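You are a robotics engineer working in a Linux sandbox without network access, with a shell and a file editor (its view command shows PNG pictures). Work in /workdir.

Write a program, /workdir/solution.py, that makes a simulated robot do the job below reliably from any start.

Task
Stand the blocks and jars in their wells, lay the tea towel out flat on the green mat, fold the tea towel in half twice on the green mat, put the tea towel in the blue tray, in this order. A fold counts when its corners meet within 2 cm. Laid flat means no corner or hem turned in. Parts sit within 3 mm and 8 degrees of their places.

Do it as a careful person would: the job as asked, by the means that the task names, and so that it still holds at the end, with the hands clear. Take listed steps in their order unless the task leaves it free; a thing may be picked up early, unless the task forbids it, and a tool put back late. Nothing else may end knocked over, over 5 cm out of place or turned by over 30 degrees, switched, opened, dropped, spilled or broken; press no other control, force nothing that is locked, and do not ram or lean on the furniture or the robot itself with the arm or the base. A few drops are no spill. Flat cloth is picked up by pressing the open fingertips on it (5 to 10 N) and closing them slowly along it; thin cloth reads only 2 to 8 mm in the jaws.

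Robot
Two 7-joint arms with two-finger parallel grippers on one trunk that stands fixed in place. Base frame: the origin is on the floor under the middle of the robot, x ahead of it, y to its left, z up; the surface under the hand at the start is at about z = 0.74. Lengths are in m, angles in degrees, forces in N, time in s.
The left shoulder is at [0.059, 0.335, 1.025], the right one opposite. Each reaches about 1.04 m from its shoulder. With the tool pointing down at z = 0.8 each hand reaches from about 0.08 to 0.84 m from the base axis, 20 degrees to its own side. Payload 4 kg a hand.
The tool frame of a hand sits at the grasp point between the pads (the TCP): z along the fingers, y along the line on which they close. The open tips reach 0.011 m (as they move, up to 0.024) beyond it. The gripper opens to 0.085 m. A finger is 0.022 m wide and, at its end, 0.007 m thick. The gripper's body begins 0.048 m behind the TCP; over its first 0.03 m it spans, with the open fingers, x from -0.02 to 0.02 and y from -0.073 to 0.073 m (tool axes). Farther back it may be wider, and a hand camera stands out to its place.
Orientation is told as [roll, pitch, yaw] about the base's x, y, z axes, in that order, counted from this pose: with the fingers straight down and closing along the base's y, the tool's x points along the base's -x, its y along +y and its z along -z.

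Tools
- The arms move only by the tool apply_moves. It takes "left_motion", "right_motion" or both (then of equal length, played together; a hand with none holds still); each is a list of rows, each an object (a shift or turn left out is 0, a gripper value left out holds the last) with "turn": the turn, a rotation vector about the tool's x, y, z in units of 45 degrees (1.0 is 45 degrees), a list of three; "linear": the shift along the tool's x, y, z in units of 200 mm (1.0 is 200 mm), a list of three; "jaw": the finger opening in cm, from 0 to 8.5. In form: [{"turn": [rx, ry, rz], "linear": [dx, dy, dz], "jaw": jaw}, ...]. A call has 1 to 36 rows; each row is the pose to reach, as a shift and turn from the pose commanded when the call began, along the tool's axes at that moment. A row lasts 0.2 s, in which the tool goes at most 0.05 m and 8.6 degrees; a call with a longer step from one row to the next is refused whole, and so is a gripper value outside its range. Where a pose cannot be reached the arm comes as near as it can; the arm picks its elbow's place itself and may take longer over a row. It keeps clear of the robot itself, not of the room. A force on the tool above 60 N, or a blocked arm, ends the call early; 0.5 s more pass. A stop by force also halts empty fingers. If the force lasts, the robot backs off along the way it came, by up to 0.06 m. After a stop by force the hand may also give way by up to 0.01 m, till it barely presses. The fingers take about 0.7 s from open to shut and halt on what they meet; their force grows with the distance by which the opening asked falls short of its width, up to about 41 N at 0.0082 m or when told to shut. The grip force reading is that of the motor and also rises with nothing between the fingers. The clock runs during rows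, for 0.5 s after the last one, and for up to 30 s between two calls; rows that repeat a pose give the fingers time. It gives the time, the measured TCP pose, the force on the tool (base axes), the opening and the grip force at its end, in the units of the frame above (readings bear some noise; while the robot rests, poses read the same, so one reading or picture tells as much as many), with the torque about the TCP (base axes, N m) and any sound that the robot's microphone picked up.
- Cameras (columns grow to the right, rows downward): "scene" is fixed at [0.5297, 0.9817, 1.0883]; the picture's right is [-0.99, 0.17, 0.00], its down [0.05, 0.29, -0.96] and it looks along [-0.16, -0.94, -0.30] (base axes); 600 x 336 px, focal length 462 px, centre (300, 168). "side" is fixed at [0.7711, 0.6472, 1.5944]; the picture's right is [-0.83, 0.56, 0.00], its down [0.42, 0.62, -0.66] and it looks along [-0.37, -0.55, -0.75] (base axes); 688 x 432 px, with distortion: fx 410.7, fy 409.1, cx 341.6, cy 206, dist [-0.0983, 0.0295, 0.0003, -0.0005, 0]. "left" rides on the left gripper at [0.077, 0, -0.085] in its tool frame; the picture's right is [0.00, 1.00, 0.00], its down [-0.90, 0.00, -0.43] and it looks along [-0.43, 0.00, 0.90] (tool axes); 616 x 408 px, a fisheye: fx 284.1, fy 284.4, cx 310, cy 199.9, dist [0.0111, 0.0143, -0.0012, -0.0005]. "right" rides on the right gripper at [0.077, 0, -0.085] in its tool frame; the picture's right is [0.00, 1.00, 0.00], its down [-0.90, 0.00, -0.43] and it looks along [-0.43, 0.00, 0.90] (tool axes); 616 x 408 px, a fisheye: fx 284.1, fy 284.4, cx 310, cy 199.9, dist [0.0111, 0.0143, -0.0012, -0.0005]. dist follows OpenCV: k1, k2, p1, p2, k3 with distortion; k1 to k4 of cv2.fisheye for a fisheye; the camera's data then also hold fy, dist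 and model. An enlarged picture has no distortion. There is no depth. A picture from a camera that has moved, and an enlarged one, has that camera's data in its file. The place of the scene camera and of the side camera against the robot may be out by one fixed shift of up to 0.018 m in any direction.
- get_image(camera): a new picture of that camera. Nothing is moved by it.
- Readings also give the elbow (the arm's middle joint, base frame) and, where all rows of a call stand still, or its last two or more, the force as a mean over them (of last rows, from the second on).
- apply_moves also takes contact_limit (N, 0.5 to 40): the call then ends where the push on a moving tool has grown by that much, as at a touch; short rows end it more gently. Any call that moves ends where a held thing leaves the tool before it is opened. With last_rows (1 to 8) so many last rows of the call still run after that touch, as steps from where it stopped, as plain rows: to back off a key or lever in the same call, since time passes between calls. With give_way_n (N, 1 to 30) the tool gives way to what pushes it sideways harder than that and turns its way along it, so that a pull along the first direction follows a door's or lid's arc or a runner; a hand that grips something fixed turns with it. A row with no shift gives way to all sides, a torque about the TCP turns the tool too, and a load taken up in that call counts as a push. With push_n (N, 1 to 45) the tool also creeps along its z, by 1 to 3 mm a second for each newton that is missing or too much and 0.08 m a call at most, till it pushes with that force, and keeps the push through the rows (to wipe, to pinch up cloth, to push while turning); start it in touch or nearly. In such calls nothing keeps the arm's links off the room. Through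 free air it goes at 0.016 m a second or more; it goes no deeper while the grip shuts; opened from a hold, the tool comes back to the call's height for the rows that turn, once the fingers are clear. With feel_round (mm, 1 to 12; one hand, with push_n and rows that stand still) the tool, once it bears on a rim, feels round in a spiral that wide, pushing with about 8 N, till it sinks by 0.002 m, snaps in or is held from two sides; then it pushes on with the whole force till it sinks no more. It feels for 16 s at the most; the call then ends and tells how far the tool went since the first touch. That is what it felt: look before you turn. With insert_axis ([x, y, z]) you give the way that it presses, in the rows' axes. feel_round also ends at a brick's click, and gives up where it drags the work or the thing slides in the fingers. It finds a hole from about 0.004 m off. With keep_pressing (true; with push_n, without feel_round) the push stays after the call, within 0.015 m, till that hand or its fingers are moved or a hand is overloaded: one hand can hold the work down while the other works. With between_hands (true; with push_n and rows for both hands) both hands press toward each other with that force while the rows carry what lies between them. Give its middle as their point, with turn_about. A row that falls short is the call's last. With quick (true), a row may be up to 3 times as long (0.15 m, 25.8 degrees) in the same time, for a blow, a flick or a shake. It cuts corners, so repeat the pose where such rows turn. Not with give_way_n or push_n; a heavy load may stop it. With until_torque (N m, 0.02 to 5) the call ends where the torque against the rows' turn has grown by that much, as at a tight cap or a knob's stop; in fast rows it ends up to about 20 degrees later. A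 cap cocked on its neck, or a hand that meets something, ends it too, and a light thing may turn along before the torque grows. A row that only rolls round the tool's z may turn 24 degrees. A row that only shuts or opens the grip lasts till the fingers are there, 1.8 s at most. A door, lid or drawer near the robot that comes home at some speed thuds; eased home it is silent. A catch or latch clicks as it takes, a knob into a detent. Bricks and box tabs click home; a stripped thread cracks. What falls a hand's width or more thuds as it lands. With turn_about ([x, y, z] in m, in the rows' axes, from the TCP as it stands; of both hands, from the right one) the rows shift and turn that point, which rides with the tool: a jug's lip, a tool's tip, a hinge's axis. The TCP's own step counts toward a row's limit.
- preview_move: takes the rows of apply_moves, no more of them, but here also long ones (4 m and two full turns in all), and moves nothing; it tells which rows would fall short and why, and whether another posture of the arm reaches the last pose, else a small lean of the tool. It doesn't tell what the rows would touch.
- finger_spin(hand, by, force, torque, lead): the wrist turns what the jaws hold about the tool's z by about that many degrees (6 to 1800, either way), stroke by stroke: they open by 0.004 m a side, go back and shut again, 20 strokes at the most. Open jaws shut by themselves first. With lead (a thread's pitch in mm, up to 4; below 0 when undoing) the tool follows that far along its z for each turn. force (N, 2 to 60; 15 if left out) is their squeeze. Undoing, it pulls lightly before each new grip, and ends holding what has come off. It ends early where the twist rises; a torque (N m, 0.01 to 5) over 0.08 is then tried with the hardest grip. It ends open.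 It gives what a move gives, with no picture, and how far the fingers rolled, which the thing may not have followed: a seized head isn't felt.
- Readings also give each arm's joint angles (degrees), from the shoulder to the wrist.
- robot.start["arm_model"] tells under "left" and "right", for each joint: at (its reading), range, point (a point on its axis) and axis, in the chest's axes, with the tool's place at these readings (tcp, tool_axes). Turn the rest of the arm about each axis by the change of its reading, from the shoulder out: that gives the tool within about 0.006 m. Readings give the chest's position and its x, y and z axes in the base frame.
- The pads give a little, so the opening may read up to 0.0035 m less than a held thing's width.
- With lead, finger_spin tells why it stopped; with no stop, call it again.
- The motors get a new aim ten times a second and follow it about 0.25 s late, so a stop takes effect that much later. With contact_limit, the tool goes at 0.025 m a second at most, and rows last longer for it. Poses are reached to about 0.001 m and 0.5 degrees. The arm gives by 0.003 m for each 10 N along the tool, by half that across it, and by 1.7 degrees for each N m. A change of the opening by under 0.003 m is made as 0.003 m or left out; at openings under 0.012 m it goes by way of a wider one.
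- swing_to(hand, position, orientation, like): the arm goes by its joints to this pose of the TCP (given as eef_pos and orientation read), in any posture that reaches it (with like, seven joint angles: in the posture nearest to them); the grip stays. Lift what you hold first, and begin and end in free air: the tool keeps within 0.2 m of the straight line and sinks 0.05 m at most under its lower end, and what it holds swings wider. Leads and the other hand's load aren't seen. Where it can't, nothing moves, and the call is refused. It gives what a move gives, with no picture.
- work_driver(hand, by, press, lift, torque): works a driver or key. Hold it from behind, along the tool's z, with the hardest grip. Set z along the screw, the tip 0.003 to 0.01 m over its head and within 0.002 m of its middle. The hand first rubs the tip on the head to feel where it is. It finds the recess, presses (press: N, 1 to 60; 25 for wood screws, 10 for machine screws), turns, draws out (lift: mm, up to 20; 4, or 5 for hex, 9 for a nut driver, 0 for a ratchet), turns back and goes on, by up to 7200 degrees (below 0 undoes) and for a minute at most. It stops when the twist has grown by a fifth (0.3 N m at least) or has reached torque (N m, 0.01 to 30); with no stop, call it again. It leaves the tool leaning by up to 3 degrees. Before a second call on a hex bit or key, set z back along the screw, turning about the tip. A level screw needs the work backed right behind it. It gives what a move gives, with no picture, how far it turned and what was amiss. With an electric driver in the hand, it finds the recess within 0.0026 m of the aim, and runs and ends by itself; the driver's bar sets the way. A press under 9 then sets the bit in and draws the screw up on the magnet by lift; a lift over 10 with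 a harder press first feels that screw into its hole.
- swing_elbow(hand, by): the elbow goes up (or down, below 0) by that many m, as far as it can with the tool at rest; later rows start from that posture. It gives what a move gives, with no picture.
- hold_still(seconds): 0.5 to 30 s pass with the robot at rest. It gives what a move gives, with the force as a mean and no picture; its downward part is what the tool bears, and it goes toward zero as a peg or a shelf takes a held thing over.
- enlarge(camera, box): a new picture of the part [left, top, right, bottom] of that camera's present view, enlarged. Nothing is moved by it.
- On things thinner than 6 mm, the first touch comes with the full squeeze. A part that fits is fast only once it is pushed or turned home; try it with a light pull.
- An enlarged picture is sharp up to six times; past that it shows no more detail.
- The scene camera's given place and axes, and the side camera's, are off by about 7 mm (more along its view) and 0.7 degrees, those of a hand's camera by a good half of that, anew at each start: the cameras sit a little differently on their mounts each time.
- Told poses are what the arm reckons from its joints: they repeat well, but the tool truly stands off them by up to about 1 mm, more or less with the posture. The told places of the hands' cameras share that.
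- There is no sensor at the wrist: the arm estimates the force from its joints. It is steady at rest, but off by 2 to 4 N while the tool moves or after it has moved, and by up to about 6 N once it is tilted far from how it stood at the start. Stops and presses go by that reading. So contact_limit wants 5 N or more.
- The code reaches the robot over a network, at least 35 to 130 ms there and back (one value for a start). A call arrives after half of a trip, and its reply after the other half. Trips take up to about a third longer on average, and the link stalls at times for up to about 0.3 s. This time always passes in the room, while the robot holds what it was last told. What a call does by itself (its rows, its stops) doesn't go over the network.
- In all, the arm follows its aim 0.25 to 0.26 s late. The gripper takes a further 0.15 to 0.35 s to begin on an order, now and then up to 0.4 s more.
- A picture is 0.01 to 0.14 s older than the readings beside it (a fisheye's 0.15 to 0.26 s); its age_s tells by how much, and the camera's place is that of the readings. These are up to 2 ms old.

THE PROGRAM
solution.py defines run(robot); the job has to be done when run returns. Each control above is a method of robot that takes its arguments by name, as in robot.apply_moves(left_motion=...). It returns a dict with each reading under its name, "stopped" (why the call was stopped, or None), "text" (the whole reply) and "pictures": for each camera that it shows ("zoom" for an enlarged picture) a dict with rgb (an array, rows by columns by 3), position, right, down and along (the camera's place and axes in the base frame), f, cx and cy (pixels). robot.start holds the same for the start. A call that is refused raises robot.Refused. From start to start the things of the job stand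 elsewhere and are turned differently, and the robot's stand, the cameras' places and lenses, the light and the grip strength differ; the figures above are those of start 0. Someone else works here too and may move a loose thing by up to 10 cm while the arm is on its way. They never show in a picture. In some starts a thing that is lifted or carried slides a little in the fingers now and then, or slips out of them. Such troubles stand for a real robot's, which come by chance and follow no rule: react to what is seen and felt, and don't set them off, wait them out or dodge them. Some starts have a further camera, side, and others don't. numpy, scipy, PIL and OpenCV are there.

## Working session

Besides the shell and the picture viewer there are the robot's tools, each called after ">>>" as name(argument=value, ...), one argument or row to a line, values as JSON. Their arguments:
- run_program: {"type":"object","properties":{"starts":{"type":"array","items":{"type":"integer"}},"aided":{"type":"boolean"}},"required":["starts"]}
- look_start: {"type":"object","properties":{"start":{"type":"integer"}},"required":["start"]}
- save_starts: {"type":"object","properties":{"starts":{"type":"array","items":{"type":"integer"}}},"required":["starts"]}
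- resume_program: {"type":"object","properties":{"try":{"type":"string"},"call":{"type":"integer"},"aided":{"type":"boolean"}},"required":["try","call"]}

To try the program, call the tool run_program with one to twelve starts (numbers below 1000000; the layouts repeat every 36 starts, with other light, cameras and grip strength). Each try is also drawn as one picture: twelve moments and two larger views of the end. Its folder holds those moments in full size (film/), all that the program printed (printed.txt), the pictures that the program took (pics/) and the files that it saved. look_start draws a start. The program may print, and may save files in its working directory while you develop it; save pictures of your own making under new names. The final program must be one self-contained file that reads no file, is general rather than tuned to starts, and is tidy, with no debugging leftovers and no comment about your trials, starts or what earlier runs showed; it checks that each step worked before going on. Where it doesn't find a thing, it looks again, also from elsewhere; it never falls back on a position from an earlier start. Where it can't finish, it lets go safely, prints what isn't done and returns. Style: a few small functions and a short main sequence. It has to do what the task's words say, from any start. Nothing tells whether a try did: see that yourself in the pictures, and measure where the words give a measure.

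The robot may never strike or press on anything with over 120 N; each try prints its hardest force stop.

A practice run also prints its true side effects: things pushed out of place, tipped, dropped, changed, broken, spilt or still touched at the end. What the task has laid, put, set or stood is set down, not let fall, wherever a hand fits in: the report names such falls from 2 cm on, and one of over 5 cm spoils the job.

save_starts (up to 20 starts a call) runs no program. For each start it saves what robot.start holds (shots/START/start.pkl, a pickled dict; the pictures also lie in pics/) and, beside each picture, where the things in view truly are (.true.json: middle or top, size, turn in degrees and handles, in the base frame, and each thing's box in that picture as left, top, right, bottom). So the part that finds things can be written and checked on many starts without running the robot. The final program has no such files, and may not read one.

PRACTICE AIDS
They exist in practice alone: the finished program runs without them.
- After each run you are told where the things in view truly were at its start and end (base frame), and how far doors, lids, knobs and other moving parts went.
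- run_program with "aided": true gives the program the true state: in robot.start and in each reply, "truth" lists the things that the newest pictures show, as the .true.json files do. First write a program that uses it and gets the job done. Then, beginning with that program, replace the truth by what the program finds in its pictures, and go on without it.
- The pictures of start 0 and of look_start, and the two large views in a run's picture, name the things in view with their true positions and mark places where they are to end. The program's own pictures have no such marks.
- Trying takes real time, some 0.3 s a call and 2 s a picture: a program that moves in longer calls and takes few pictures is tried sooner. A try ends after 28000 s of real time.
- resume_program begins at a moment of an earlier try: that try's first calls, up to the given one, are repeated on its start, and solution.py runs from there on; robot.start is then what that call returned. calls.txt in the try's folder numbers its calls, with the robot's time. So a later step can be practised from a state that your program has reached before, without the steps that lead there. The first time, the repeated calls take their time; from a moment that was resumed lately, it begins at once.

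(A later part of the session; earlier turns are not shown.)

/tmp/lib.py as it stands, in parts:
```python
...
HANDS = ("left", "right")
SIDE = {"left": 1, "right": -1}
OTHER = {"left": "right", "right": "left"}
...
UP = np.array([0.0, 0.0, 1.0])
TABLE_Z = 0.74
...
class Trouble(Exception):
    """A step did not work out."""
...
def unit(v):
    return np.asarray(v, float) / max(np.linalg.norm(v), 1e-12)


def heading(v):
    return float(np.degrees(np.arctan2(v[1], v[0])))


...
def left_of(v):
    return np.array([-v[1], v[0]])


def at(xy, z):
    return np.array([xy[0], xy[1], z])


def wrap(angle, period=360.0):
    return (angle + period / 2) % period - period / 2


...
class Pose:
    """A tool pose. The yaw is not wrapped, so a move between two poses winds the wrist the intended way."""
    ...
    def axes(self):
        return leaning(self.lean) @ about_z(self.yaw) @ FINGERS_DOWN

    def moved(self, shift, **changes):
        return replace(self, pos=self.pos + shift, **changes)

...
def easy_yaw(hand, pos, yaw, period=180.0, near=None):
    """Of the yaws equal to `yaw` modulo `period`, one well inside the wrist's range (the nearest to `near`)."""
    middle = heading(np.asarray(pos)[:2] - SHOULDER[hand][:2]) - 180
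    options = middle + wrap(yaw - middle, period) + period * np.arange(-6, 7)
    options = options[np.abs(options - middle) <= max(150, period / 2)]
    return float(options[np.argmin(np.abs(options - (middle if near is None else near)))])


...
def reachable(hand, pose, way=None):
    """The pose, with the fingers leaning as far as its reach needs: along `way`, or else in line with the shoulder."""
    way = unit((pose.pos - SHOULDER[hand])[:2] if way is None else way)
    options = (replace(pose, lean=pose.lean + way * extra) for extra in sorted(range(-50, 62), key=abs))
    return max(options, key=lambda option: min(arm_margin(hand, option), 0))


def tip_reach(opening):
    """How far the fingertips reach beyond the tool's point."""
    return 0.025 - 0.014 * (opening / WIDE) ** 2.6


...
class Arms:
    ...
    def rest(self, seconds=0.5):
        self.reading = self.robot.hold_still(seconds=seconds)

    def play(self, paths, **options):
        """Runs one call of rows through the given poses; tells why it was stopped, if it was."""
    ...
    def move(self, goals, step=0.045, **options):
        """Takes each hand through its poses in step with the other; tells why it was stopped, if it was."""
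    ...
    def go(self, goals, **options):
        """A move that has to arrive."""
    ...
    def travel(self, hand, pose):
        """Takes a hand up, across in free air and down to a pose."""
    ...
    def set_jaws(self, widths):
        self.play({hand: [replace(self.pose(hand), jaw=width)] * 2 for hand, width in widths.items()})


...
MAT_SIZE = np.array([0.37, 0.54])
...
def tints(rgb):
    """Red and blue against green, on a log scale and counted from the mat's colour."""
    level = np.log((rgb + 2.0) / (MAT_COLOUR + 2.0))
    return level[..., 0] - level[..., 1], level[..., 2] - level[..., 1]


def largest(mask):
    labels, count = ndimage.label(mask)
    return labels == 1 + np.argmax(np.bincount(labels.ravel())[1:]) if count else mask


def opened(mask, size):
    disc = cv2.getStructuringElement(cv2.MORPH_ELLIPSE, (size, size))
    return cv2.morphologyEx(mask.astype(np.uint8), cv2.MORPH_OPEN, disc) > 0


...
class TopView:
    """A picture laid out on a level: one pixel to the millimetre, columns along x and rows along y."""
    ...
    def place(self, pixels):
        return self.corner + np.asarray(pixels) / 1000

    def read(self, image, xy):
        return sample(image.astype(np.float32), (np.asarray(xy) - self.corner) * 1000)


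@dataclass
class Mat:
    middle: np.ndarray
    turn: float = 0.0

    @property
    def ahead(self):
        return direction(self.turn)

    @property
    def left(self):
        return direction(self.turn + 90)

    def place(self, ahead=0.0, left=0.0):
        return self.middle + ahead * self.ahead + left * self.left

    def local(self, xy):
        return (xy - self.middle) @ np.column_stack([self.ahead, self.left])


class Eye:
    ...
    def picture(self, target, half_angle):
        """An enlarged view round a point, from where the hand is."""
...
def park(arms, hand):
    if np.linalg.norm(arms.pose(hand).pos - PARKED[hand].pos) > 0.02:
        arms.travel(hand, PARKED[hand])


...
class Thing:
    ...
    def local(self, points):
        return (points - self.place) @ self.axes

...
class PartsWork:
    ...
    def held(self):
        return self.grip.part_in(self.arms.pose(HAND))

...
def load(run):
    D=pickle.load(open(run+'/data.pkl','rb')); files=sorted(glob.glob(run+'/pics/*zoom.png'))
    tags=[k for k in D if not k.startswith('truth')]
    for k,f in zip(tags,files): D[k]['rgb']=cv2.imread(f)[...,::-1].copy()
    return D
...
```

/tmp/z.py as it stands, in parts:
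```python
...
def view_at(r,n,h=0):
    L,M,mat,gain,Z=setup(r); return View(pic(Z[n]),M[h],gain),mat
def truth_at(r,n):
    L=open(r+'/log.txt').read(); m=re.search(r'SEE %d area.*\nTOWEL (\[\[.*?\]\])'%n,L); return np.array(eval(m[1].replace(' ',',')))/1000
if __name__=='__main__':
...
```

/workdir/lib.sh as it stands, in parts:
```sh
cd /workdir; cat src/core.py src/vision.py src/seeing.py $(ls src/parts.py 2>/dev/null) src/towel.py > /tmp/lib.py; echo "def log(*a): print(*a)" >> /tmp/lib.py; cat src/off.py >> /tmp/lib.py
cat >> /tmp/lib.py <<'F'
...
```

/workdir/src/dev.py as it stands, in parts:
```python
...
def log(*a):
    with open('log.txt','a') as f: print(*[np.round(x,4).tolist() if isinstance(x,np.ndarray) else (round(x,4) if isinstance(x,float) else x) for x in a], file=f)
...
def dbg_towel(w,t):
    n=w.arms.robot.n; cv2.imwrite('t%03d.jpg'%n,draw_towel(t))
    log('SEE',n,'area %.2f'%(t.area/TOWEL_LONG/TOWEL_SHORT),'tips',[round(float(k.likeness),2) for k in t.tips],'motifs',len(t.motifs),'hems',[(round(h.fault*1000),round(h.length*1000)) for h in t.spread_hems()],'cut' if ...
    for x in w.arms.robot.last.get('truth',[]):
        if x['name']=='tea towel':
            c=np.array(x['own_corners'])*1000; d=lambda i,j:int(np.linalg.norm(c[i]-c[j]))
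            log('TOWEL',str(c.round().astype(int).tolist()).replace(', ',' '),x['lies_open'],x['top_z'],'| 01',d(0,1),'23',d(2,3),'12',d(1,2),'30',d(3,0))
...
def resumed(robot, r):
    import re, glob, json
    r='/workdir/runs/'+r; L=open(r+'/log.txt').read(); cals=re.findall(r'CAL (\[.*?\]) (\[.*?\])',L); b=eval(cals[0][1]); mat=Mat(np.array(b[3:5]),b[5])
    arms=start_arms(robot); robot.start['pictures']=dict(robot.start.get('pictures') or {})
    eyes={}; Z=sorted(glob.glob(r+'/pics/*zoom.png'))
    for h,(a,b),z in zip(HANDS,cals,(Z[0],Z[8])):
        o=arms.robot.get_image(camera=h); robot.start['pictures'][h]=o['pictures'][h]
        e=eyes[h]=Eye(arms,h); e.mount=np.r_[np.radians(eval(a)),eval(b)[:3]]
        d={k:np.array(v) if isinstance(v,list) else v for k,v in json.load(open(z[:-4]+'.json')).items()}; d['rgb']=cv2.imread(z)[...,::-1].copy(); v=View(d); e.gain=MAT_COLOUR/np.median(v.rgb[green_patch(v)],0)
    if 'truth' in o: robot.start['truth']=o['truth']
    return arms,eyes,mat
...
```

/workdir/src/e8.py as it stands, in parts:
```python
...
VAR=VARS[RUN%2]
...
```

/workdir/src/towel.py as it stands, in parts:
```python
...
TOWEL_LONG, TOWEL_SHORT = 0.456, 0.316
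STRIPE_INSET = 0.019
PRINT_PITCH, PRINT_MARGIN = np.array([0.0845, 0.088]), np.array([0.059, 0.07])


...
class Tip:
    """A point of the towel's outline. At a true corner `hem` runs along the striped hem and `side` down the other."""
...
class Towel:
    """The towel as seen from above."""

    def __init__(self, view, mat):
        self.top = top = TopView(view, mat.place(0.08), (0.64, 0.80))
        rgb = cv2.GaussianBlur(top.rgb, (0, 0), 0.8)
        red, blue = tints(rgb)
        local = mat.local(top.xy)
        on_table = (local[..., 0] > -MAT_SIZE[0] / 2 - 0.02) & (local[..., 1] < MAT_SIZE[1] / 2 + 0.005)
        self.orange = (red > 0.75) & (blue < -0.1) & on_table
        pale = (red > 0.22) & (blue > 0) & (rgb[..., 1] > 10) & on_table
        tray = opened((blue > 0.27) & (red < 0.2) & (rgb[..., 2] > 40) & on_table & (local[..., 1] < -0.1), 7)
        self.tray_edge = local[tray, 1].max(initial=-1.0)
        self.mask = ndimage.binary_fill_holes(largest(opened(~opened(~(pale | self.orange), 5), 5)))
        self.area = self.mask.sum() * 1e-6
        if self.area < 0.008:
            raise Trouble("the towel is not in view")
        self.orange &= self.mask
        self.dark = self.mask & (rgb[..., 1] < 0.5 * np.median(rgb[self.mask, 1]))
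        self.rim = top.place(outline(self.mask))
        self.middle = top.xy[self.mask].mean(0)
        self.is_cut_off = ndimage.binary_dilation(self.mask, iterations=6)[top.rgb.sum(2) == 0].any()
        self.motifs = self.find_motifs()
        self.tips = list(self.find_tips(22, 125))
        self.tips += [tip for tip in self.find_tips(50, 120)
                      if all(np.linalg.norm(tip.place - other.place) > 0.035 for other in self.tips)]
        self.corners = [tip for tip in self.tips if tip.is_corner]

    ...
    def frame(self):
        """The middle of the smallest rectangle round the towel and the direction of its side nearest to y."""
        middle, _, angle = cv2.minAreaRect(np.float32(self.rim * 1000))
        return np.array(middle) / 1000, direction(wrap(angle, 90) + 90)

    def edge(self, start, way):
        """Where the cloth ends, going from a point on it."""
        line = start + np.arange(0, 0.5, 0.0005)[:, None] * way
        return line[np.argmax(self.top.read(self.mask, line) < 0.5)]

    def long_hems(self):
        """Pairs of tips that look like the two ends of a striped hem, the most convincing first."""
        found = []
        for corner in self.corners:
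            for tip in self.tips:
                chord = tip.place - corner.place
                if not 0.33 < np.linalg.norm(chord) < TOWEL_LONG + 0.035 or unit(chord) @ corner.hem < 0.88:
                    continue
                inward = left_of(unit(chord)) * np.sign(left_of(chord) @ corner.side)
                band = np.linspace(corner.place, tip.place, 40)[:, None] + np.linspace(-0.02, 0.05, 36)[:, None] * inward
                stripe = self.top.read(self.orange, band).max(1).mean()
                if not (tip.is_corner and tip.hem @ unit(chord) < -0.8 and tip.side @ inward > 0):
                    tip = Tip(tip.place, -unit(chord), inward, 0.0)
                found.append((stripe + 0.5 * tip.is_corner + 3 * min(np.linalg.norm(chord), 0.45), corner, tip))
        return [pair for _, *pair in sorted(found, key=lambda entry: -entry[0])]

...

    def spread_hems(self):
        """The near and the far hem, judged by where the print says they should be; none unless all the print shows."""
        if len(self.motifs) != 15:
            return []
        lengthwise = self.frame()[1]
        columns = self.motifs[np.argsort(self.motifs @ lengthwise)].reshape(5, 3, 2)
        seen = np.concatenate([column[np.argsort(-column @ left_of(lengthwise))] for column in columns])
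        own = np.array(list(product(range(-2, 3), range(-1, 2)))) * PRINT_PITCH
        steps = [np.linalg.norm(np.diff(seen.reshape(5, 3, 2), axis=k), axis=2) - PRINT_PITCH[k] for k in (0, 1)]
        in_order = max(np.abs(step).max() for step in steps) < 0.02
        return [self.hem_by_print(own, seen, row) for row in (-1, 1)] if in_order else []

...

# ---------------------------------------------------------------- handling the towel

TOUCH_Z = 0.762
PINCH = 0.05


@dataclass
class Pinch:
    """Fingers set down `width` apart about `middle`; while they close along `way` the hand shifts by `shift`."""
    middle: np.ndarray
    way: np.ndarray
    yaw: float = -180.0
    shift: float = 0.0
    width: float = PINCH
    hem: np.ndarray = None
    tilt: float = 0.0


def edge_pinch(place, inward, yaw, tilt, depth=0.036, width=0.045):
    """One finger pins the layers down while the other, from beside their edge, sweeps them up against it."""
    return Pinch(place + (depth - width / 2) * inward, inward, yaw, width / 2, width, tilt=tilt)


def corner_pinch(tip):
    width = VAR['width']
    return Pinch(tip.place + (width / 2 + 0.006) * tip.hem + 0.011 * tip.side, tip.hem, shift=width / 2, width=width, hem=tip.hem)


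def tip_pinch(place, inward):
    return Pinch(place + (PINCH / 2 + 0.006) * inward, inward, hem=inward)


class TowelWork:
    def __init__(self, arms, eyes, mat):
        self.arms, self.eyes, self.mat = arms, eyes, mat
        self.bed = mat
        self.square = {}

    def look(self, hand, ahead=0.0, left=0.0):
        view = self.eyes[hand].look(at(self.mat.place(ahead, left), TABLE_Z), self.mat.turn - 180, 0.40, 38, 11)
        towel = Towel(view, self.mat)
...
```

View /workdir/v/m.png

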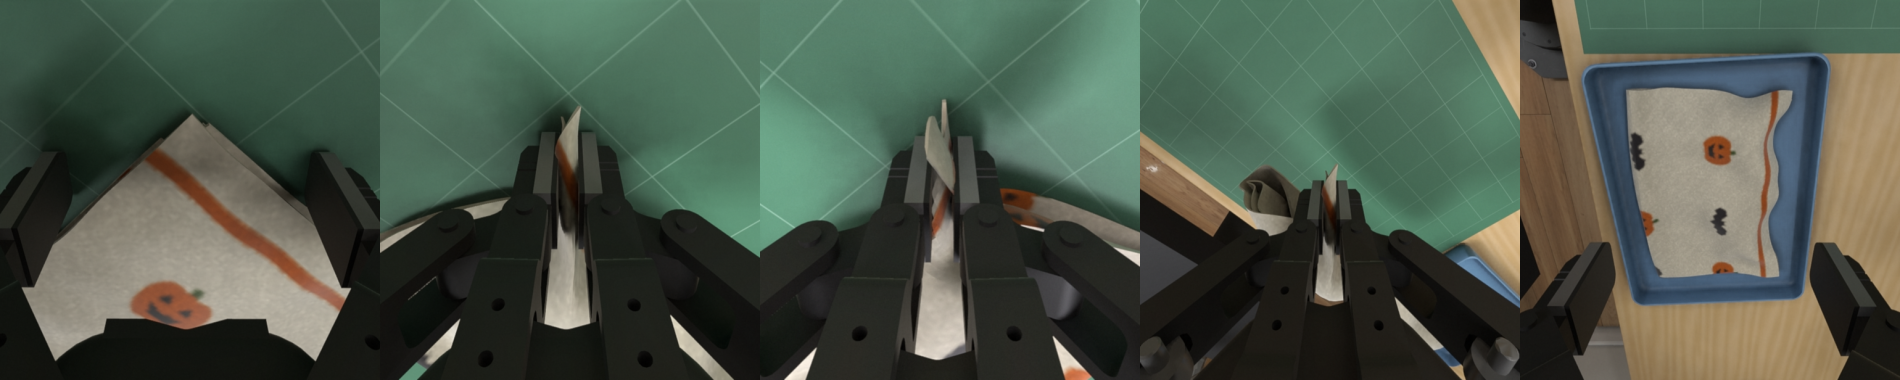

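```bash
cd /workdir; python3 - <<'E'
import json,glob,numpy as np
for s in range(36):
    T={}
    for f in glob.glob(f'shots/{s}/pics/*.true.json')+glob.glob(f'shots/{s}/*.true.json'):
        d=json.load(open(f)); d=d if isinstance(d,list) else d.get('things',d)
        for t in d: T[t['name']]=t
    if s==0: print(list(T)); print([v for k,v in T.items() if 'tray' in k or 'mat' in k or 'holder' in k])
    g=lambda w:[v for k,v in T.items() if w in k][0]
    try:
        m,t,h=g('mat'),g('tray'),g('holder'); c=lambda v:np.array(v.get('centre') or v.get('top'))[:2]
        print(s,'mat',c(m),m.get('yaw'),'tray',(c(t)-c(m)).round(3),t.get('yaw'),'holder',(c(h)-c(m)).round(3))
    except Exception as e: print(s,e)
E
```

```text
['round printing block', 'square printing block', 'oblong printing block', 'three-sided printing block', 'six-sided printing block', 'ink jar', 'tea towel', 'green mat', 'linen tray', 'printing set board', 'printing block holder']
[{'name': 'green mat', 'top': [0.503, 0.07, 0.74], 'size': [0.54, 0.37], 'yaw': -90.0}, {'name': 'linen tray', 'top': [0.437, -0.334, 0.744], 'size': [0.274, 0.209], 'yaw': -88.0}, {'name': 'printing block holder', 'centre': [0.598, 0.445, 0.758], 'size': [0.16, 0.15, 0.018], 'yaw': -90.0, 'tilt': 0, 'foot_top_z': [0.749, 0.767], 'box': [201, 166, 301, 250]}]
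0 mat [0.503 0.07 ] -90.0 tray [-0.066 -0.404] -88.0 holder [0.095 0.375]
1 mat [0.403 0.12 ] -90.0 tray [-0.072 -0.342] -93.0 holder [0.095 0.375]
2 mat [0.553 0.02 ] -90.0 tray [-0.067 -0.38 ] -94.0 holder [0.095 0.375]
3 mat [0.403 0.07 ] -90.0 tray [-0.06  -0.401] -87.0 holder [0.095 0.375]
4 mat [0.403 0.02 ] -90.0 tray [-0.058 -0.362] -94.0 holder [0.095 0.375]
5 mat [0.453 0.07 ] -90.0 tray [-0.07  -0.403] -89.0 holder [0.095 0.375]
6 mat [0.503 0.12 ] -90.0 tray [-0.067 -0.462] -90.0 holder [0.095 0.375]
7 mat [0.503 0.12 ] -90.0 tray [-0.066 -0.428] -90.0 holder [0.095 0.375]
8 mat [0.553 0.07 ] -90.0 tray [-0.055 -0.435] -92.0 holder [0.095 0.375]
9 mat [0.403 0.12 ] -90.0 tray [-0.059 -0.347] -91.0 holder [0.095 0.375]
10 mat [0.553 0.07 ] -90.0 tray [-0.062 -0.426] -94.0 holder [0.095 0.375]
11 mat [0.503 0.12 ] -90.0 tray [-0.063 -0.419] -85.0 holder [0.095 0.375]
12 mat [0.453 0.12 ] -90.0 tray [-0.071 -0.444] -91.0 holder [0.095 0.375]
13 mat [0.503 0.12 ] -90.0 tray [-0.067 -0.413] -87.0 holder [0.095 0.375]
14 mat [0.503 0.02 ] -90.0 tray [-0.072 -0.404] -88.0 holder [0.095 0.375]
15 mat [0.553 0.02 ] -90.0 tray [-0.071 -0.406] -92.0 holder [0.095 0.375]
16 mat [0.503 0.17 ] -90.0 tray [-0.066 -0.45 ] -94.0 holder [0.095 0.375]
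17 mat [0.403 0.12 ] -90.0 tray [-0.049 -0.348] -90.0 holder [0.095 0.375]
18 mat [0.503 0.07 ] -90.0 tray [-0.063 -0.427] -92.0 holder [0.095 0.375]
19 mat [0.503 0.07 ] -90.0 tray [-0.069 -0.376] -92.0 holder [0.095 0.375]
20 mat [0.553 0.17 ] -90.0 tray [-0.076 -0.438] -88.0 holder [0.095 0.375]
21 mat [0.603 0.17 ] -90.0 tray [-0.07  -0.371] -90.0 holder [0.095 0.375]
22 mat [0.603 0.02 ] -90.0 tray [-0.068 -0.454] -86.0 holder [0.095 0.375]
23 mat [0.403 0.12 ] -90.0 tray [-0.063 -0.419] -87.0 holder [0.095 0.375]
24 mat [0.453 0.02 ] -90.0 tray [-0.062 -0.398] -95.0 holder [0.095 0.375]
25 mat [0.503 0.07 ] -90.0 tray [-0.064 -0.384] -92.0 holder [0.095 0.375]
26 mat [0.553 0.17 ] -90.0 tray [-0.069 -0.399] -86.0 holder [0.095 0.375]
27 mat [0.453 0.12 ] -90.0 tray [-0.064 -0.403] -84.0 holder [0.095 0.375]
28 list index out of range
29 mat [0.553 0.12 ] -90.0 tray [-0.074 -0.452] -90.0 holder [0.095 0.375]
30 mat [0.453 0.07 ] -90.0 tray [-0.066 -0.378] -92.0 holder [0.095 0.375]
31 mat [0.503 0.02 ] -90.0 tray [-0.07  -0.428] -87.0 holder [0.095 0.375]
32 mat [0.503 0.12 ] -90.0 tray [-0.064 -0.347] -87.0 holder [0.095 0.375]
33 mat [0.503 0.02 ] -90.0 tray [-0.08  -0.408] -91.0 holder [0.095 0.375]
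34 mat [0.503 0.12 ] -90.0 tray [-0.066 -0.379] -90.0 holder [0.095 0.375]
35 mat [0.403 0.07 ] -90.0 tray [-0.066 -0.357] -92.0 holder [0.095 0.375]
```

```bash
cd /workdir; cp src/towel.py src/towel_v1.py.bak; sed -i 's/\bMat(/Frame(/g; s/^class Mat:/class Frame:\n    """The middle of something that lies on the table, and how it is turned."""/' src/vision.py src/dev.py src/towel.py src/off.py /tmp/z.py; python3 - <<'E'
s=open('src/towel.py').read()
head=s[:s.index('# ---------------------------------------------------------------- handling the towel')]
head=head.replace('''    def __init__(self, view, mat):
        self.top = top = TopView(view, mat.place(0.08), (0.64, 0.80))
''','''    def __init__(self, view, mat, spot):
        self.top = top = TopView(view, spot + 0.06 * mat.ahead, (0.68, 0.80))
''').replace('''        on_table = (local[..., 0] > -MAT_SIZE[0] / 2 - 0.02) & (local[..., 1] < MAT_SIZE[1] / 2 + 0.005)''','''        on_table = (local[..., 0] > -MAT_SIZE[0] / 2 - 0.02) & (local[..., 1] < MAT_SIZE[1] / 2 + 0.008)''').replace('''        tray = opened((blue > 0.27) & (red < 0.2) & (rgb[..., 2] > 40) & on_table & (local[..., 1] < -0.1), 7)
        self.tray_edge = local[tray, 1].max(initial=-1.0)
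''','').replace('''        if self.area < 0.008:
            raise Trouble("the towel is not in view")
''','''        if self.area < 0.006:
            raise Trouble("the towel is not in view")
''')
a=head.index('    def long_hems(self):'); b=head.index('    def spread_hems(self):')
head=head[:a]+'''    def stripe_along(self, corner, end):
        """The share of the way from a corner to the other end of its hem on which the stripe shows."""
        inward = left_of(unit(end - corner.place))
        inward *= np.sign(inward @ corner.side)
        band = np.linspace(corner.place, end, 40)[:, None] + np.linspace(-0.02, 0.05, 36)[:, None] * inward
        return self.top.read(self.orange, band).max(1).mean()

    def long_hem(self, tips):
        """The two ends of a striped hem that lies on top, one of them a true corner; None if there is none."""
        found = []
        for corner, tip in product(tips, repeat=2):
            length, way = np.linalg.norm(tip.place - corner.place), unit(tip.place - corner.place)
            if corner.is_corner and 0.34 < length < TOWEL_LONG + 0.03 and way @ corner.hem > 0.88:
                inward = left_of(way) * np.sign(left_of(way) @ corner.side)
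                if not (tip.is_corner and tip.hem @ way < -0.8 and tip.side @ inward > 0):
                    tip = Tip(tip.place, -way, inward, 0.0)
                stripe = self.stripe_along(corner, tip.place)
                if stripe > 0.75 and (tip.is_corner or length > 0.38):
                    found.append((stripe + 0.5 * tip.is_corner + 3 * min(length, 0.45), corner, tip))
        return max(found, key=lambda entry: entry[0])[1:] if found else None

    def ear(self, held, outward):
        """On the towel laid double along its diagonal, the corner whose long hem runs on top to the held one."""
        tips = [tip for tip in self.tips if 0.3 < np.linalg.norm(held - tip.place) < 0.48 and (tip.place - held) @ outward > 0.06
                and tip.likeness > 0.5 and tip.hem @ unit(held - tip.place) > 0.8
                and self.stripe_along(tip, tip.place + 0.75 * (held - tip.place)) > 0.7]
        return max(tips, key=lambda tip: tip.likeness, default=None)

    def is_folded_to(self, size):
        """Whether the outline is a full rectangle of about that size, so that no layer sticks out or is turned in."""
        box = cv2.minAreaRect(np.float32(self.rim * 1000))
        excess = np.sort(box[1]) / 1000 - np.sort(size)
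        gaps = [np.linalg.norm(self.rim - corner, axis=1).min() for corner in cv2.boxPoints(box) / 1000]
        log('shape', excess * 1000, np.array(gaps).round(3) * 1000, self.area / np.prod(size))
        return (excess < 0.016).all() and (excess > -0.02).all() and max(gaps) < 0.025

'''+head[b:]
head+='''def tray_in(views, spot):
    """The tray, if the views show its far rim from end to end."""
    points = []
    for view in views:
        top = TopView(view, spot, (0.7, 0.7), TRAY_TOP)
        red, blue = tints(cv2.GaussianBlur(top.rgb, (0, 0), 1.0))
        points += list(top.xy[largest(opened((blue > 0.27) & (red < 0.25) & (top.rgb[..., 2] > 50), 5))])
    if len(points) < 3000:
        return None
    square = Frame(np.zeros(2), wrap(cv2.minAreaRect(np.float32(points) * 1000)[2], 90))
    ahead, left = square.local(np.array(points)).T
    tray = Frame(square.place(ahead.max() - TRAY_SIZE[0] / 2, (left.min() + left.max()) / 2), square.turn)
    log('TRAY', tray.middle, tray.turn, np.ptp(ahead), np.ptp(left))
    return tray if abs(np.ptp(left) - TRAY_SIZE[1]) < 0.02 else None


'''
head=head.replace('STRIPE_INSET = 0.019\n','STRIPE_INSET = 0.019\nTRAY_SIZE, TRAY_TOP = np.array([0.215, 0.28]), 0.77\n')
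body='''# ---------------------------------------------------------------- handling the towel

TOUCH_Z = 0.762
PINCH = 0.048
FOUR_LAYERS = 0.0056


@dataclass
class Pinch:
    """Fingers set down `width` apart about `middle`; while they close along `way` the hand shifts by `shift`."""
    middle: np.ndarray
    way: np.ndarray
    yaw: float = -180.0
    shift: np.ndarray = field(default_factory=lambda: np.zeros(2))
    width: float = PINCH
    hem: np.ndarray = None


def corner_pinch(tip):
    """One finger pins the hem while the other sweeps the corner up against it."""
    middle = tip.place + (PINCH / 2 + 0.006) * tip.hem + 0.011 * tip.side
    return Pinch(middle, tip.hem, shift=tip.hem * PINCH / 2, hem=tip.hem)


def tip_pinch(place, inward):
    return Pinch(place + (PINCH / 2 + 0.006) * inward, inward, hem=inward)


class TowelWork:
    def __init__(self, arms, eyes, mat):
        self.arms, self.eyes, self.mat = arms, eyes, mat
        self.tray = self.find_tray()
        tray_edge = max(mat.local(self.tray.place(end * TRAY_SIZE[0] / 2, TRAY_SIZE[1] / 2))[1] for end in (1, -1))
        self.bed = Frame(mat.place(0, np.clip(tray_edge + 0.015 + TOWEL_LONG / 2, 0, 0.036)), mat.turn)
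        self.square = {}

    def find_tray(self):
        park(self.arms, "left")
        for ahead, left in ((-0.06, -0.40), (-0.06, -0.52), (-0.06, -0.28), (0.08, -0.40), (-0.18, -0.40)):
            spot = self.mat.place(ahead, left)
            tray = tray_in([self.eyes["right"].look(at(spot, TRAY_TOP), -180, 0.38, 40)], spot)
            if tray:
                return tray
        raise Trouble("the blue tray was not found")

    def gap_to_tray(self, place):
        return (np.abs(self.tray.local(place)) - TRAY_SIZE / 2).max()

    def look(self, hand, spot):
        towel = Towel(self.eyes[hand].look(at(spot, TABLE_Z), self.mat.turn - 180, 0.40, 38, 11), self.mat, spot)
        dbg_towel(self, towel)
        return towel

    def survey(self):
        """Sees the whole towel, wherever on the table it lies."""
        for spot in (self.mat.middle, self.tray.middle, self.mat.place(0.25), self.mat.place(0, 0.15)):
            hand = "right" if spot is self.tray.middle else "left"
            park(self.arms, OTHER[hand])
            try:
                towel = self.look(hand, spot)
                return self.look(hand, towel.middle) if towel.is_cut_off else towel
            except Trouble:
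                continue
        raise Trouble("the towel was not found")

    def touch_down(self, pinches):
        """Sets the fingertips on the cloth, clear of the tray's rim."""
        poses = {}
        for hand, pinch in pinches.items():
            yaw = easy_yaw(hand, pinch.middle, heading(pinch.way) + 90, near=pinch.yaw)
            if pinch.hem is not None:
                self.square[hand] = yaw - wrap(heading(pinch.hem) - heading(-SIDE[hand] * self.mat.left))
            gap = min(self.gap_to_tray(pinch.middle + end * (pinch.width / 2 + 0.008) * pinch.way) for end in (1, -1))
            middle = pinch.middle + self.tray.left * max(0.012 - gap, 0) * (self.gap_to_tray(pinch.middle) > 0)
            pose = Pose(at(middle, TABLE_Z + min(tip_reach(pinch.width) + 0.0005, 0.026)), yaw, jaw=pinch.width)
            pose = reachable(hand, pose, left_of(pinch.way))
            poses[hand] = pose.moved(-0.02 * at(pose.axes[:2, 2], 0) + 0.0001 * np.linalg.norm(pose.lean) * UP)
        for hand in sorted(poses, key=lambda hand: hand != "left"):
            self.arms.travel(hand, reachable(hand, poses[hand].moved(0.06 * UP)))
        self.arms.go({hand: pose.moved(0.01 * UP) for hand, pose in poses.items()})
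        self.arms.move(poses, step=0.005)

    def work_fingers(self, pinches, shares, push):
        """Closes or spreads the fingertips along the cloth; a share is the opening as a part of the pinch's width."""
        self.arms.play({hand: [self.arms.pose(hand).moved(at(pinch.shift, 0) * (shares[0] - share), jaw=pinch.width * share)
                               for share in shares] for hand, pinch in pinches.items()}, push_n=push)

    def pinch(self, pinches, steps=3):
        self.touch_down(pinches)
        self.work_fingers(pinches, (1, *np.linspace(1, 0, steps + 1), 0), 7)
        if max(self.arms.width(hand) for hand in pinches) > 0.01:
            self.arms.rest()
        self.check_hold(pinches)

    def check_hold(self, hands):
        for hand in hands:
            if self.arms.width(hand) < 0.0009:
                raise Trouble(f"the {hand} hand has no cloth")

    def rise(self, height, hands=HANDS):
        self.arms.go({hand: reachable(hand, self.arms.pose(hand).moved(height * UP)) for hand in hands}, step=0.03)

    def release(self, hands=HANDS):
        self.arms.set_jaws({hand: 0.035 for hand in hands})
        self.rise(0.06, hands)

    def carry(self, middles, line, span=None, step=0.03):
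        """Takes both hands through the middle points, on `line` (from right to left); `span` also squares them up."""
        poses = {hand: self.arms.pose(hand) for hand in HANDS}
        between = poses["left"].pos - poses["right"].pos
        half = at(line, 0) * (span or min(np.linalg.norm(between), 0.42)) / 2
        yaws = self.square if span else {hand: pose.yaw + wrap(heading(line) - heading(between))
                                         for hand, pose in poses.items()}
        self.arms.go({hand: [reachable(hand, Pose(middle + SIDE[hand] * half, yaws[hand])) for middle in middles]
                      for hand in HANDS}, step=step)
        self.check_hold(HANDS)

    def stretch(self, line, most):
        """Moves the hands apart till the cloth between them is just taut."""
        def apart(by):
            return {hand: self.arms.pose(hand).moved(at(line, 0) * SIDE[hand] * by / 2) for hand in HANDS}

        self.arms.move(apart(most), step=0.004, contact_limit=5)
        log('taut', float(np.linalg.norm(self.arms.pose('left').pos-self.arms.pose('right').pos)))
        self.arms.move(apart(-0.01))

    def drape(self, end, way, line, hang, travel, span=None):
        """Lets what hangs from both hands trail onto the table, the hands going along `way` to `end`."""
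        start, top = end - way * travel, TABLE_Z + hang + 0.025
        here = (self.arms.pose("left").pos + self.arms.pose("right").pos) / 2
        self.carry(np.linspace(at((here[:2] + 2 * start) / 3, top + 0.02), at(start, top), 3), line, span)
        if span:
            self.stretch(line, 0.48 - span)
        else:
            self.arms.rest()
        slope = np.linspace(at(start + way * 0.03, top - 0.03), at(end - way * 0.03, TOUCH_Z + 0.028), 6)
        self.carry([*slope, at(end, TOUCH_Z + 0.009)], line, step=0.02)

    def hand_for(self, tip):
        """The hand that can hold a tip with its hem running toward the other hand."""
        return "left" if tip.hem @ self.mat.left < 0 else "right"

    def trail(self, hand, hang):
        """Hangs the towel from one hand, at most `hang` long, and trails it onto the mat toward that hand's side."""
        ahead = np.clip(0.47 - self.mat.middle[0], -0.07, 0.05)

        def stations(*places):
            return {hand: [reachable(hand, Pose(at(self.bed.place(ahead, SIDE[hand] * left), TABLE_Z + hang + rise), self.square[hand]))
                           for left, rise in places]}

        self.rise(0.1, [hand])
        self.arms.go(stations((-0.12, -0.2), (-0.12, -0.08), (-0.12, 0.04)), step=0.035)
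        self.arms.rest(1.0)
        self.arms.go(stations((-0.07, -0.01), (0.06, -0.11), (0.20, -0.21)), step=0.022)
        self.check_hold([hand])

    def take_tail(self, hand):
        """Takes the end of the towel that trails from the other hand."""
        towel = self.look(hand, self.mat.place(self.mat.local(self.arms.pose(OTHER[hand]).pos[:2])[0], SIDE[hand] * 0.08))
        tail = towel.rim[np.argmax(SIDE[hand] * towel.rim @ self.mat.left)]
        if SIDE[hand] * self.bed.local(tail)[1] < -0.08:
            raise Trouble("the towel does not hang out")
        tips = [tip for tip in towel.corners if np.linalg.norm(tip.place - tail) < 0.03]
        if tips and -SIDE[hand] * tips[0].hem @ self.mat.left > 0.3:
            self.pinch({hand: corner_pinch(tips[0])})
        else:
            nearby = towel.mask & (np.linalg.norm(towel.top.xy - tail, axis=2) < 0.06)
            self.pinch({hand: tip_pinch(tail, unit(towel.top.xy[nearby].mean(0) - tail))})
        self.rise(0.12, [hand])

    def pull_out(self, towel, tips):
        """Draws the towel out between a tip and the end that hangs lowest from it, and lays it down so.

        From a corner that is the diagonal, and if the corner's long hem comes to lie on top, that is taken next."""
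        def body_side(tip):
            return np.sign(left_of(tip.hem) @ tip.side) * SIDE[self.hand_for(tip)]

        def merit(tip):
            return 9 + tip.likeness + 0.1 * body_side(tip) if tip.is_corner else (
                np.linalg.norm(tip.place - towel.middle) + 0.05 * tip.likeness)

        tip = max(tips, key=merit, default=Tip(towel.middle, self.mat.left, self.mat.left, 0.0))
        if tip.is_corner:
            hand, pinch, side = self.hand_for(tip), corner_pinch(tip), body_side(tip)
        else:
            pinch, side = tip_pinch(tip.place, unit(tip.hem + tip.side)), -1
            hand = "left" if self.bed.local(tip.place)[1] > 0 else "right"
        way = side * self.mat.ahead
        park(self.arms, OTHER[hand])
        self.pinch({hand: pinch})
        self.trail(hand, 0.51 if tip.is_corner else 0.45)
        self.take_tail(OTHER[hand])
        end = self.bed.place(max(0.2, 0.7 - self.mat.middle[0]) if side > 0 else -0.14)
        self.drape(end, way, self.mat.left, 0.25, 0.36, 0.36 if tip.is_corner else 0.28)
        self.release([OTHER[hand]])
        spot = end - 0.16 * way - SIDE[hand] * 0.05 * self.mat.left
        ear = self.look(OTHER[hand], spot).ear(self.arms.pose(hand).pos[:2], -way) if tip.is_corner else None
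        if ear:
            self.pinch({OTHER[hand]: corner_pinch(ear)})
            self.lay_out(-way)
        else:
            self.release([hand])

    def lay_out(self, way):
        """Lays the towel on the mat by the long hem that the hands hold, that hem leading along `way`."""
        self.rise(0.08)
        away = way @ self.mat.ahead > 0
        end = self.bed.middle + way * (TOWEL_SHORT / 2 + (0.012 if away else -0.008))
        room = end[0] - 0.21 if away else 0.86 - end[0]
        end = end + way * max(0.41 - room, 0)
        self.drape(end, way, self.mat.left, 0.335, np.clip(room, 0.41, 0.46), 0.29)
        outward = {hand: SIDE[hand] * self.mat.left for hand in HANDS}
        if VAR['open']:
            self.work_fingers({hand: Pinch(end, way, shift=-0.033 * outward[hand], width=0.058) for hand in HANDS},
                              (0, 0, 0.2, 0.4, 0.6, 0.8, 1, 1), 4)
        else:
            self.arms.play({hand: [self.arms.pose(hand).moved(at(outward[hand] * shift, 0), jaw=PINCH * share) for share, shift in
                                   ((0, 0), (0, 0), (0.5, 0), (1, 0), (1, 0), *((1, s) for s in np.arange(0.006, 0.031, 0.006)))]
                            for hand in HANDS}, push_n=4)
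        self.rise(0.06)

    def lay_by_hem(self, ends):
        ends = dict(zip(HANDS, sorted(ends, key=lambda tip: -tip.place @ self.mat.left)))
        between = ends["left"].place - ends["right"].place
        self.pinch({hand: corner_pinch(tip) for hand, tip in ends.items()})
        self.lay_out(self.mat.ahead * np.sign(left_of(between) @ (ends["left"].side + ends["right"].side)))

    def shifts_for(self, hem):
        """How both ends of a hem have to go, sideways and outward, to lie taut in their places on the mat."""
        way = self.mat.ahead * np.sign(hem.outward @ self.mat.ahead)
        goal = self.bed.middle + way * max(TOWEL_SHORT / 2 - 0.003, *((tip.place - self.bed.middle) @ way + 0.003 for tip in hem.ends))
        return [goal + SIDE[hand] * self.mat.left * (TOWEL_LONG / 2 + 0.003) - tip.place for hand, tip in zip(HANDS, hem.ends)]

    def slide(self, hem):
        """Presses on both ends of a hem and draws it taut and to its place; the rest of the towel follows."""
        width = VAR['slide']
        self.touch_down({hand: Pinch(tip.place + (0.014 + width / 2) * tip.hem + 0.014 * tip.side, tip.hem, width=width)
                         for hand, tip in zip(HANDS, hem.ends)})
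        shifts = self.shifts_for(hem)
        rows = min(2 + int(max(map(np.linalg.norm, shifts)) / 0.006), 30)
        self.arms.play({hand: [self.arms.pose(hand).moved(at(shift * share, 0)) for share in (0, 0, *np.linspace(0, 1, rows))]
                        for hand, shift in zip(HANDS, shifts)}, push_n=5)
        self.rise(0.06)

    def is_on_bed(self, hem):
        return hem.length > TOWEL_LONG - 0.01 and all(
            (np.abs(self.mat.local(tip.place)) < MAT_SIZE / 2 - 0.002).all() and abs(self.bed.local(tip.place)[1]) < TOWEL_LONG / 2 + 0.014
            for tip in hem.ends)

    def flatten_step(self, towel, history):
        """Does what the towel needs next to lie flat on the mat, and names that; None if it lies so."""
        hems = sorted(towel.spread_hems(), key=lambda hem: hem.fault)
        may_slide = history[-4:] != ["slide"] * 4
        if hems and hems[1].fault < (0.009 if may_slide else 0.012) and all(map(self.is_on_bed, hems)):
            return None
        if hems and hems[1].fault < (0.017 if len(towel.corners) == 4 else 0.012) and may_slide:
            self.slide(max(hems, key=lambda hem: hem.fault + max(map(np.linalg.norm, self.shifts_for(hem)))))
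            return "slide"
        tips = [tip for tip in towel.tips if self.gap_to_tray(tip.place) > -0.005 and self.mat.local(tip.place)[0] > -0.202]
        ends = hems[0].ends if hems and hems[0].fault < 0.02 else towel.long_hem(tips)
        if ends and towel.area > 0.06 and history[-6:].count("lay") < 3:
            self.lay_by_hem(ends)
            return "lay"
        self.pull_out(towel, tips)
        return "pull"

    def flatten(self):
        history = []
        while len(history) < VAR['steps']:
            towel = self.survey()
            try:
                history.append(self.flatten_step(towel, history))
            except Trouble as trouble:
                print(f"Trying again: {trouble}.")
                log('TROUBLE', trouble)
                history.append("mishap")
                self.put_down()
            log('==', history[-1])
            if history[-1] is None:
                return towel
        raise Trouble("the towel does not lie flat")

    def put_down(self):
        """After a mishap, lowers onto the mat whatever cloth the hands still hold, and lets go."""
        poses = {hand: self.arms.pose(hand) for hand in HANDS if 0.0009 < self.arms.width(hand) < 0.015}
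        for hand in HANDS:
            if hand not in poses:
                self.arms.set_jaws({hand: 0.035})
                park(self.arms, hand)
        middle = np.mean([pose.pos for pose in poses.values()] or [np.zeros(3)], axis=0)
        if middle[2] > TOUCH_Z + 0.03:
            path = at(self.bed.place(-0.04), max(middle[2], 0.95)), at(self.bed.place(0.08), TOUCH_Z + 0.015)
            self.arms.move({hand: [reachable(hand, Pose(point + at(pose.pos - middle, 0), pose.yaw)) for point in path]
                            for hand, pose in poses.items()}, step=0.025)
        if poses:
            self.release(poses)

    def check_fold(self, size):
        towel = self.survey()
        if not towel.is_folded_to(size):
            raise Trouble("the corners of a fold do not meet")
        return towel

    def fold_across(self, towel):
        """Pinches both long hems at their middles, lifts the towel so that it hangs double and lays it down."""
        middle, lengthwise = towel.frame()
        column = towel.motifs[np.argsort(np.abs((towel.motifs - middle) @ lengthwise))[:3]]
        near, centre, far = column[np.argsort(column @ self.mat.ahead)]
        way = self.mat.left * (1 if self.mat.middle[1] < 0.1 else -1)
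        pinches = {}
        for hand, motif in (("left", far), ("right", near)):
            outward = unit(motif - centre)
            pinches[hand] = Pinch(towel.edge(motif, outward) - 0.015 * outward - 0.002 * way, left_of(unit(far - near)))
        self.pinch(pinches)
        self.rise(0.25)
        halfway = self.bed.place(-0.005, np.clip(0.05 - self.bed.middle[1], -0.01, 0.04))
        self.drape(halfway + 0.15 * way, way, self.mat.ahead, 0.215, 0.30)
        self.release()
        return self.check_fold((TOWEL_LONG / 2, TOWEL_SHORT))

    def fold_again(self, towel):
        """The same across the first fold. The half that ends below takes the longer way round, so it is given more."""
        middle, line = towel.frame()
        near = left_of(line)
        pinches, width = {}, VAR['w2']
        for hand, yaw in (("left", -90), ("right", -270)):
            spot = towel.edge(middle, SIDE[hand] * line) - 0.018 * SIDE[hand] * line
            spot = (towel.edge(spot, near) + towel.edge(spot, -near)) / 2 - VAR['bias'] * near
            pinches[hand] = Pinch(spot, near, yaw, near * width / 2 * VAR['sweep'], width)
        self.pinch(pinches)
        log('widths', self.arms.width('left'), self.arms.width('right'))
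        self.rise(0.17)
        end = self.mat.place(-0.11, np.clip(-self.mat.middle[1], -0.05, 0.05))
        self.drape(end, -self.mat.ahead, self.mat.left, 0.145, 0.23)
        self.release()
        return self.check_fold((TOWEL_LONG / 2, TOWEL_SHORT / 2))

    def take_corners(self):
        """Takes all four layers at both open corners, the fingers coming from the mat on either side of each."""
        for _ in range(3):
            towel = self.survey()
            line, pinches = towel.frame()[1], {}
            for hand, yaw in (("left", -135), ("right", -225)):
                inward = unit(left_of(line) - SIDE[hand] * line)
                corner = towel.rim[np.argmin(towel.rim @ inward)]
                pinches[hand] = Pinch(corner + VAR['d'] * inward, left_of(inward), yaw, -SIDE[hand] * VAR['inn'] * line, VAR['wt'])
            self.pinch(pinches, 9)
            log('widths', self.arms.width('left'), self.arms.width('right'))
            if min(self.arms.width(hand) for hand in HANDS) > FOUR_LAYERS:
                return
            self.work_fingers(pinches, np.linspace(0, 1, 6), 3)
            self.rise(0.06)
        raise Trouble("the folded towel could not be picked up whole")

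    def into_tray(self):
        """Carries the folded towel hanging from its open corners and lays it in the tray, crease first."""
        def over(ahead, height):
            return at(self.tray.place(ahead), TOUCH_Z + 0.012 + height)

        self.tray = self.find_tray()
        self.take_corners()
        self.rise(0.17)
        self.carry([over(-0.086, 0.18)], self.tray.left)
        views = [self.eyes[hand].picture(at(self.tray.place(0.08, SIDE[hand] * 0.08), TRAY_TOP), 38) for hand in HANDS]
        seen = tray_in(views, self.tray.middle)
        if seen and np.linalg.norm(seen.middle - self.tray.middle) > 0.012:
            self.tray = seen
            self.carry([over(-0.086, 0.18)], self.tray.left)
        self.carry([over(-0.086, 0.143), *np.linspace(over(-0.076, 0.131), over(0.059, 0), 6)], self.tray.left, step=0.015)
        log('laid', *[self.arms.pose(hand).lean for hand in HANDS])
        self.work_fingers({hand: Pinch(self.tray.middle, self.tray.left, shift=-SIDE[hand] * VAR['inn'] * self.tray.left, width=0.045)
                           for hand in HANDS}, (0, 0.25, 0.5, 0.75, 1, 1), 3)
        self.rise(0.08)
        park(self.arms, "left")
        towel = self.look("right", self.tray.middle)
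        if max(map(self.gap_to_tray, towel.rim)) > 0 or not towel.is_folded_to((TOWEL_LONG / 2, TOWEL_SHORT / 2)):
            raise Trouble("the towel does not lie folded in the tray")

    def finish(self):
        """Flattens, folds and puts away the towel, and begins again from flat if a later step goes wrong."""
        for attempts_left in range(VAR['tries'])[::-1]:
            try:
                towel = self.flatten()
                log('== FLAT')
                towel = self.fold_across(towel)
                log('== FOLD1')
                self.fold_again(towel)
                log('== FOLD2')
                return self.into_tray()
            except Trouble as trouble:
                log('TROUBLE', trouble)
                self.put_down()
                if not attempts_left:
                    raise
                print(f"Trying again: {trouble}.")
'''
open('src/towel.py','w').write(head+body)
E
bash lib.sh; cat > /tmp/e.py <<'E'
from z import *
import lib; lib.log=lambda *a:None
for s,n,h in [(36,58,'r'),(39,58,'r'),(46,58,'r'),(46,104,'r'),(39,105,'l'),(39,141,'l'),(39,178,'l'),(49,57,'l'),(49,93,'l'),(74,108,'l'),(74,144,'r'),(74,181,'r'),(81,57,'l'),(94,91,'l'),(94,144,'l'),(94,206,'r'),(97,58,'r')]:
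    r=f'runs/021_start{s}'; v,mat=view_at(r,n,0 if h=='r' else 1); t=Towel(v,mat,mat.middle); L=open(r+'/log.txt').read()
    L=L[:L.index('SEE %d area'%n)]; P=re.findall(r'[|\d] %s (\[[^\]]*\])'%h,L)[-1]; held=np.array(P[1:-1].split()[:2],float)
    out=mat.ahead*np.sign(mat.middle[0]-held[0]); e=t.ear(held,out)
    print(s,n,held,e and (e.place.round(3),round(e.likeness,2)),[(round(k.likeness,2),round(t.stripe_along(k,k.place+.75*(held-k.place)),2),round(np.linalg.norm(held-k.place),2),round(k.hem@unit(held-k.place),2)) for k in t.tips if k.likeness>.3])
for s,n in [(36,67),(39,77),(39,113),(39,149),(46,76),(49,65),(74,116),(74,153),(94,99),(94,162)]:
    r=f'runs/021_start{s}'; v,mat=view_at(r,n); t=Towel(v,mat,mat.middle); e=t.long_hem(t.tips); print(s,n,e and [(k.place.round(3),round(k.likeness,2)) for k in e],truth_at(r,n)[:,:2].tolist())
E
python3 /tmp/e.py 2>&1 | sed 's/np.float[0-9]*//g; s/array//g'
```

```text
36 58 [ 0.362  -0.1219] None [((1.08), (0.85), (0.45), (0.6)), ((1.15), (0.03), (0.24), (0.0))]
39 58 [ 0.2638 -0.1651] None [((1.15), (0.57), (0.36), (0.99)), ((1.15), (0.03), (0.23), (-0.05))]
46 58 [ 0.4107 -0.1653] (([0.616, 0.125]), (1.15)) [((0.42), (0.3), (0.49), (0.89)), ((1.15), (1.0), (0.36), (1.0)), ((0.85), (0.04), (0.24), (-0.16))]
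46 104 [ 0.7506 -0.1441] (([0.601, 0.226]), (1.15)) [((0.35), (0.0), (0.03), (0.95)), ((1.15), (0.15), (0.22), (-0.05)), ((1.15), (0.98), (0.4), (1.0))]
39 105 [0.2628 0.2581] None [((1.15), (0.05), (0.24), (0.1)), ((0.37), (0.7), (0.37), (0.83))]
39 141 [0.2635 0.2682] None [((1.13), (0.05), (0.23), (0.08))]
39 178 [0.2628 0.3041] (([ 0.469, -0.033]), (1.15)) [((1.15), (1.0), (0.4), (1.0)), ((0.45), (0.35), (0.46), (0.98))]
49 57 [0.7017 0.3159] None [((1.15), (0.04), (0.26), (0.11)), ((1.03), (0.19), (0.46), (0.21))]
49 93 [0.7023 0.3355] (([ 0.545, -0.027]), (1.15)) [((1.15), (1.0), (0.39), (1.0))]
74 108 [0.4138 0.1927] (([ 0.526, -0.16 ]), (0.56)) [((0.56), (0.95), (0.37), (0.94)), ((0.75), (0.65), (0.38), (0.82))]
74 144 [ 0.4141 -0.1651] None [((1.15), (0.07), (0.21), (0.17))]
74 181 [ 0.4125 -0.2101] (([0.659, 0.103]), (1.15)) [((0.82), (0.35), (0.49), (0.71)), ((1.15), (0.99), (0.4), (0.99)), ((1.1), (0.05), (0.24), (-0.11))]
81 57 [0.7009 0.3815] (([0.506, 0.095]), (1.15)) [((1.15), (1.0), (0.35), (1.0)), ((1.15), (0.03), (0.24), (0.03))]
94 91 [0.4642 0.2028] None [((0.56), (0.19), (0.22), (-0.04)), ((0.55), (0.42), (0.29), (1.0))]
94 144 [0.4639 0.2549] None [((1.12), (0.03), (0.24), (0.08)), ((1.15), (0.48), (0.36), (1.0))]
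94 206 [ 0.4651 -0.2133] (([0.649, 0.11 ]), (1.15)) [((1.15), (1.0), (0.37), (0.98)), ((1.05), (0.05), (0.19), (0.03))]
97 58 [ 0.7027 -0.1325] (([0.56 , 0.197]), (1.15)) [((1.14), (0.05), (0.22), (0.21)), ((1.15), (0.98), (0.36), (1.0)), ((1.0), (0.31), (0.45), (0.79))]
36 67 [(([0.426, 0.327]), (1.09)), (([ 0.598, -0.086]), (1.15))] [[0.38, -0.15], [0.45, 0.247], [0.429, 0.324], [0.6, -0.085]]
39 77 None [[0.587, -0.138], [0.609, 0.289], [0.297, 0.253], [0.497, 0.11]]
39 113 None [[0.341, -0.108], [0.273, 0.256], [0.498, 0.212], [0.304, 0.022]]
39 149 None [[0.233, -0.147], [0.488, 0.203], [0.269, 0.298], [0.361, -0.107]]
46 76 [(([0.744, 0.271]), (1.13)), (([ 0.736, -0.181]), 0.0)] [[0.739, -0.18], [0.745, 0.271], [0.503, 0.234], [0.453, -0.154]]
49 65 [(([0.466, 0.221]), (1.15)), (([ 0.71 , -0.146]), 0.0)] [[0.704, -0.135], [0.465, 0.222], [0.677, 0.349], [0.589, -0.025]]
74 116 None [[0.473, -0.135], [0.472, 0.144], [0.43, 0.224], [0.527, -0.161]]
74 153 [(([ 0.619, -0.136]), (1.15)), (([0.434, 0.264]), 0.0)] [[0.401, -0.153], [0.512, 0.157], [0.438, 0.259], [0.62, -0.136]]
94 99 None [[0.484, 0.133], [0.603, -0.049], [0.514, -0.168], [0.631, 0.102]]
94 162 None [[0.537, -0.195], [0.651, -0.013], [0.782, 0.234], [0.782, -0.192]]
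```

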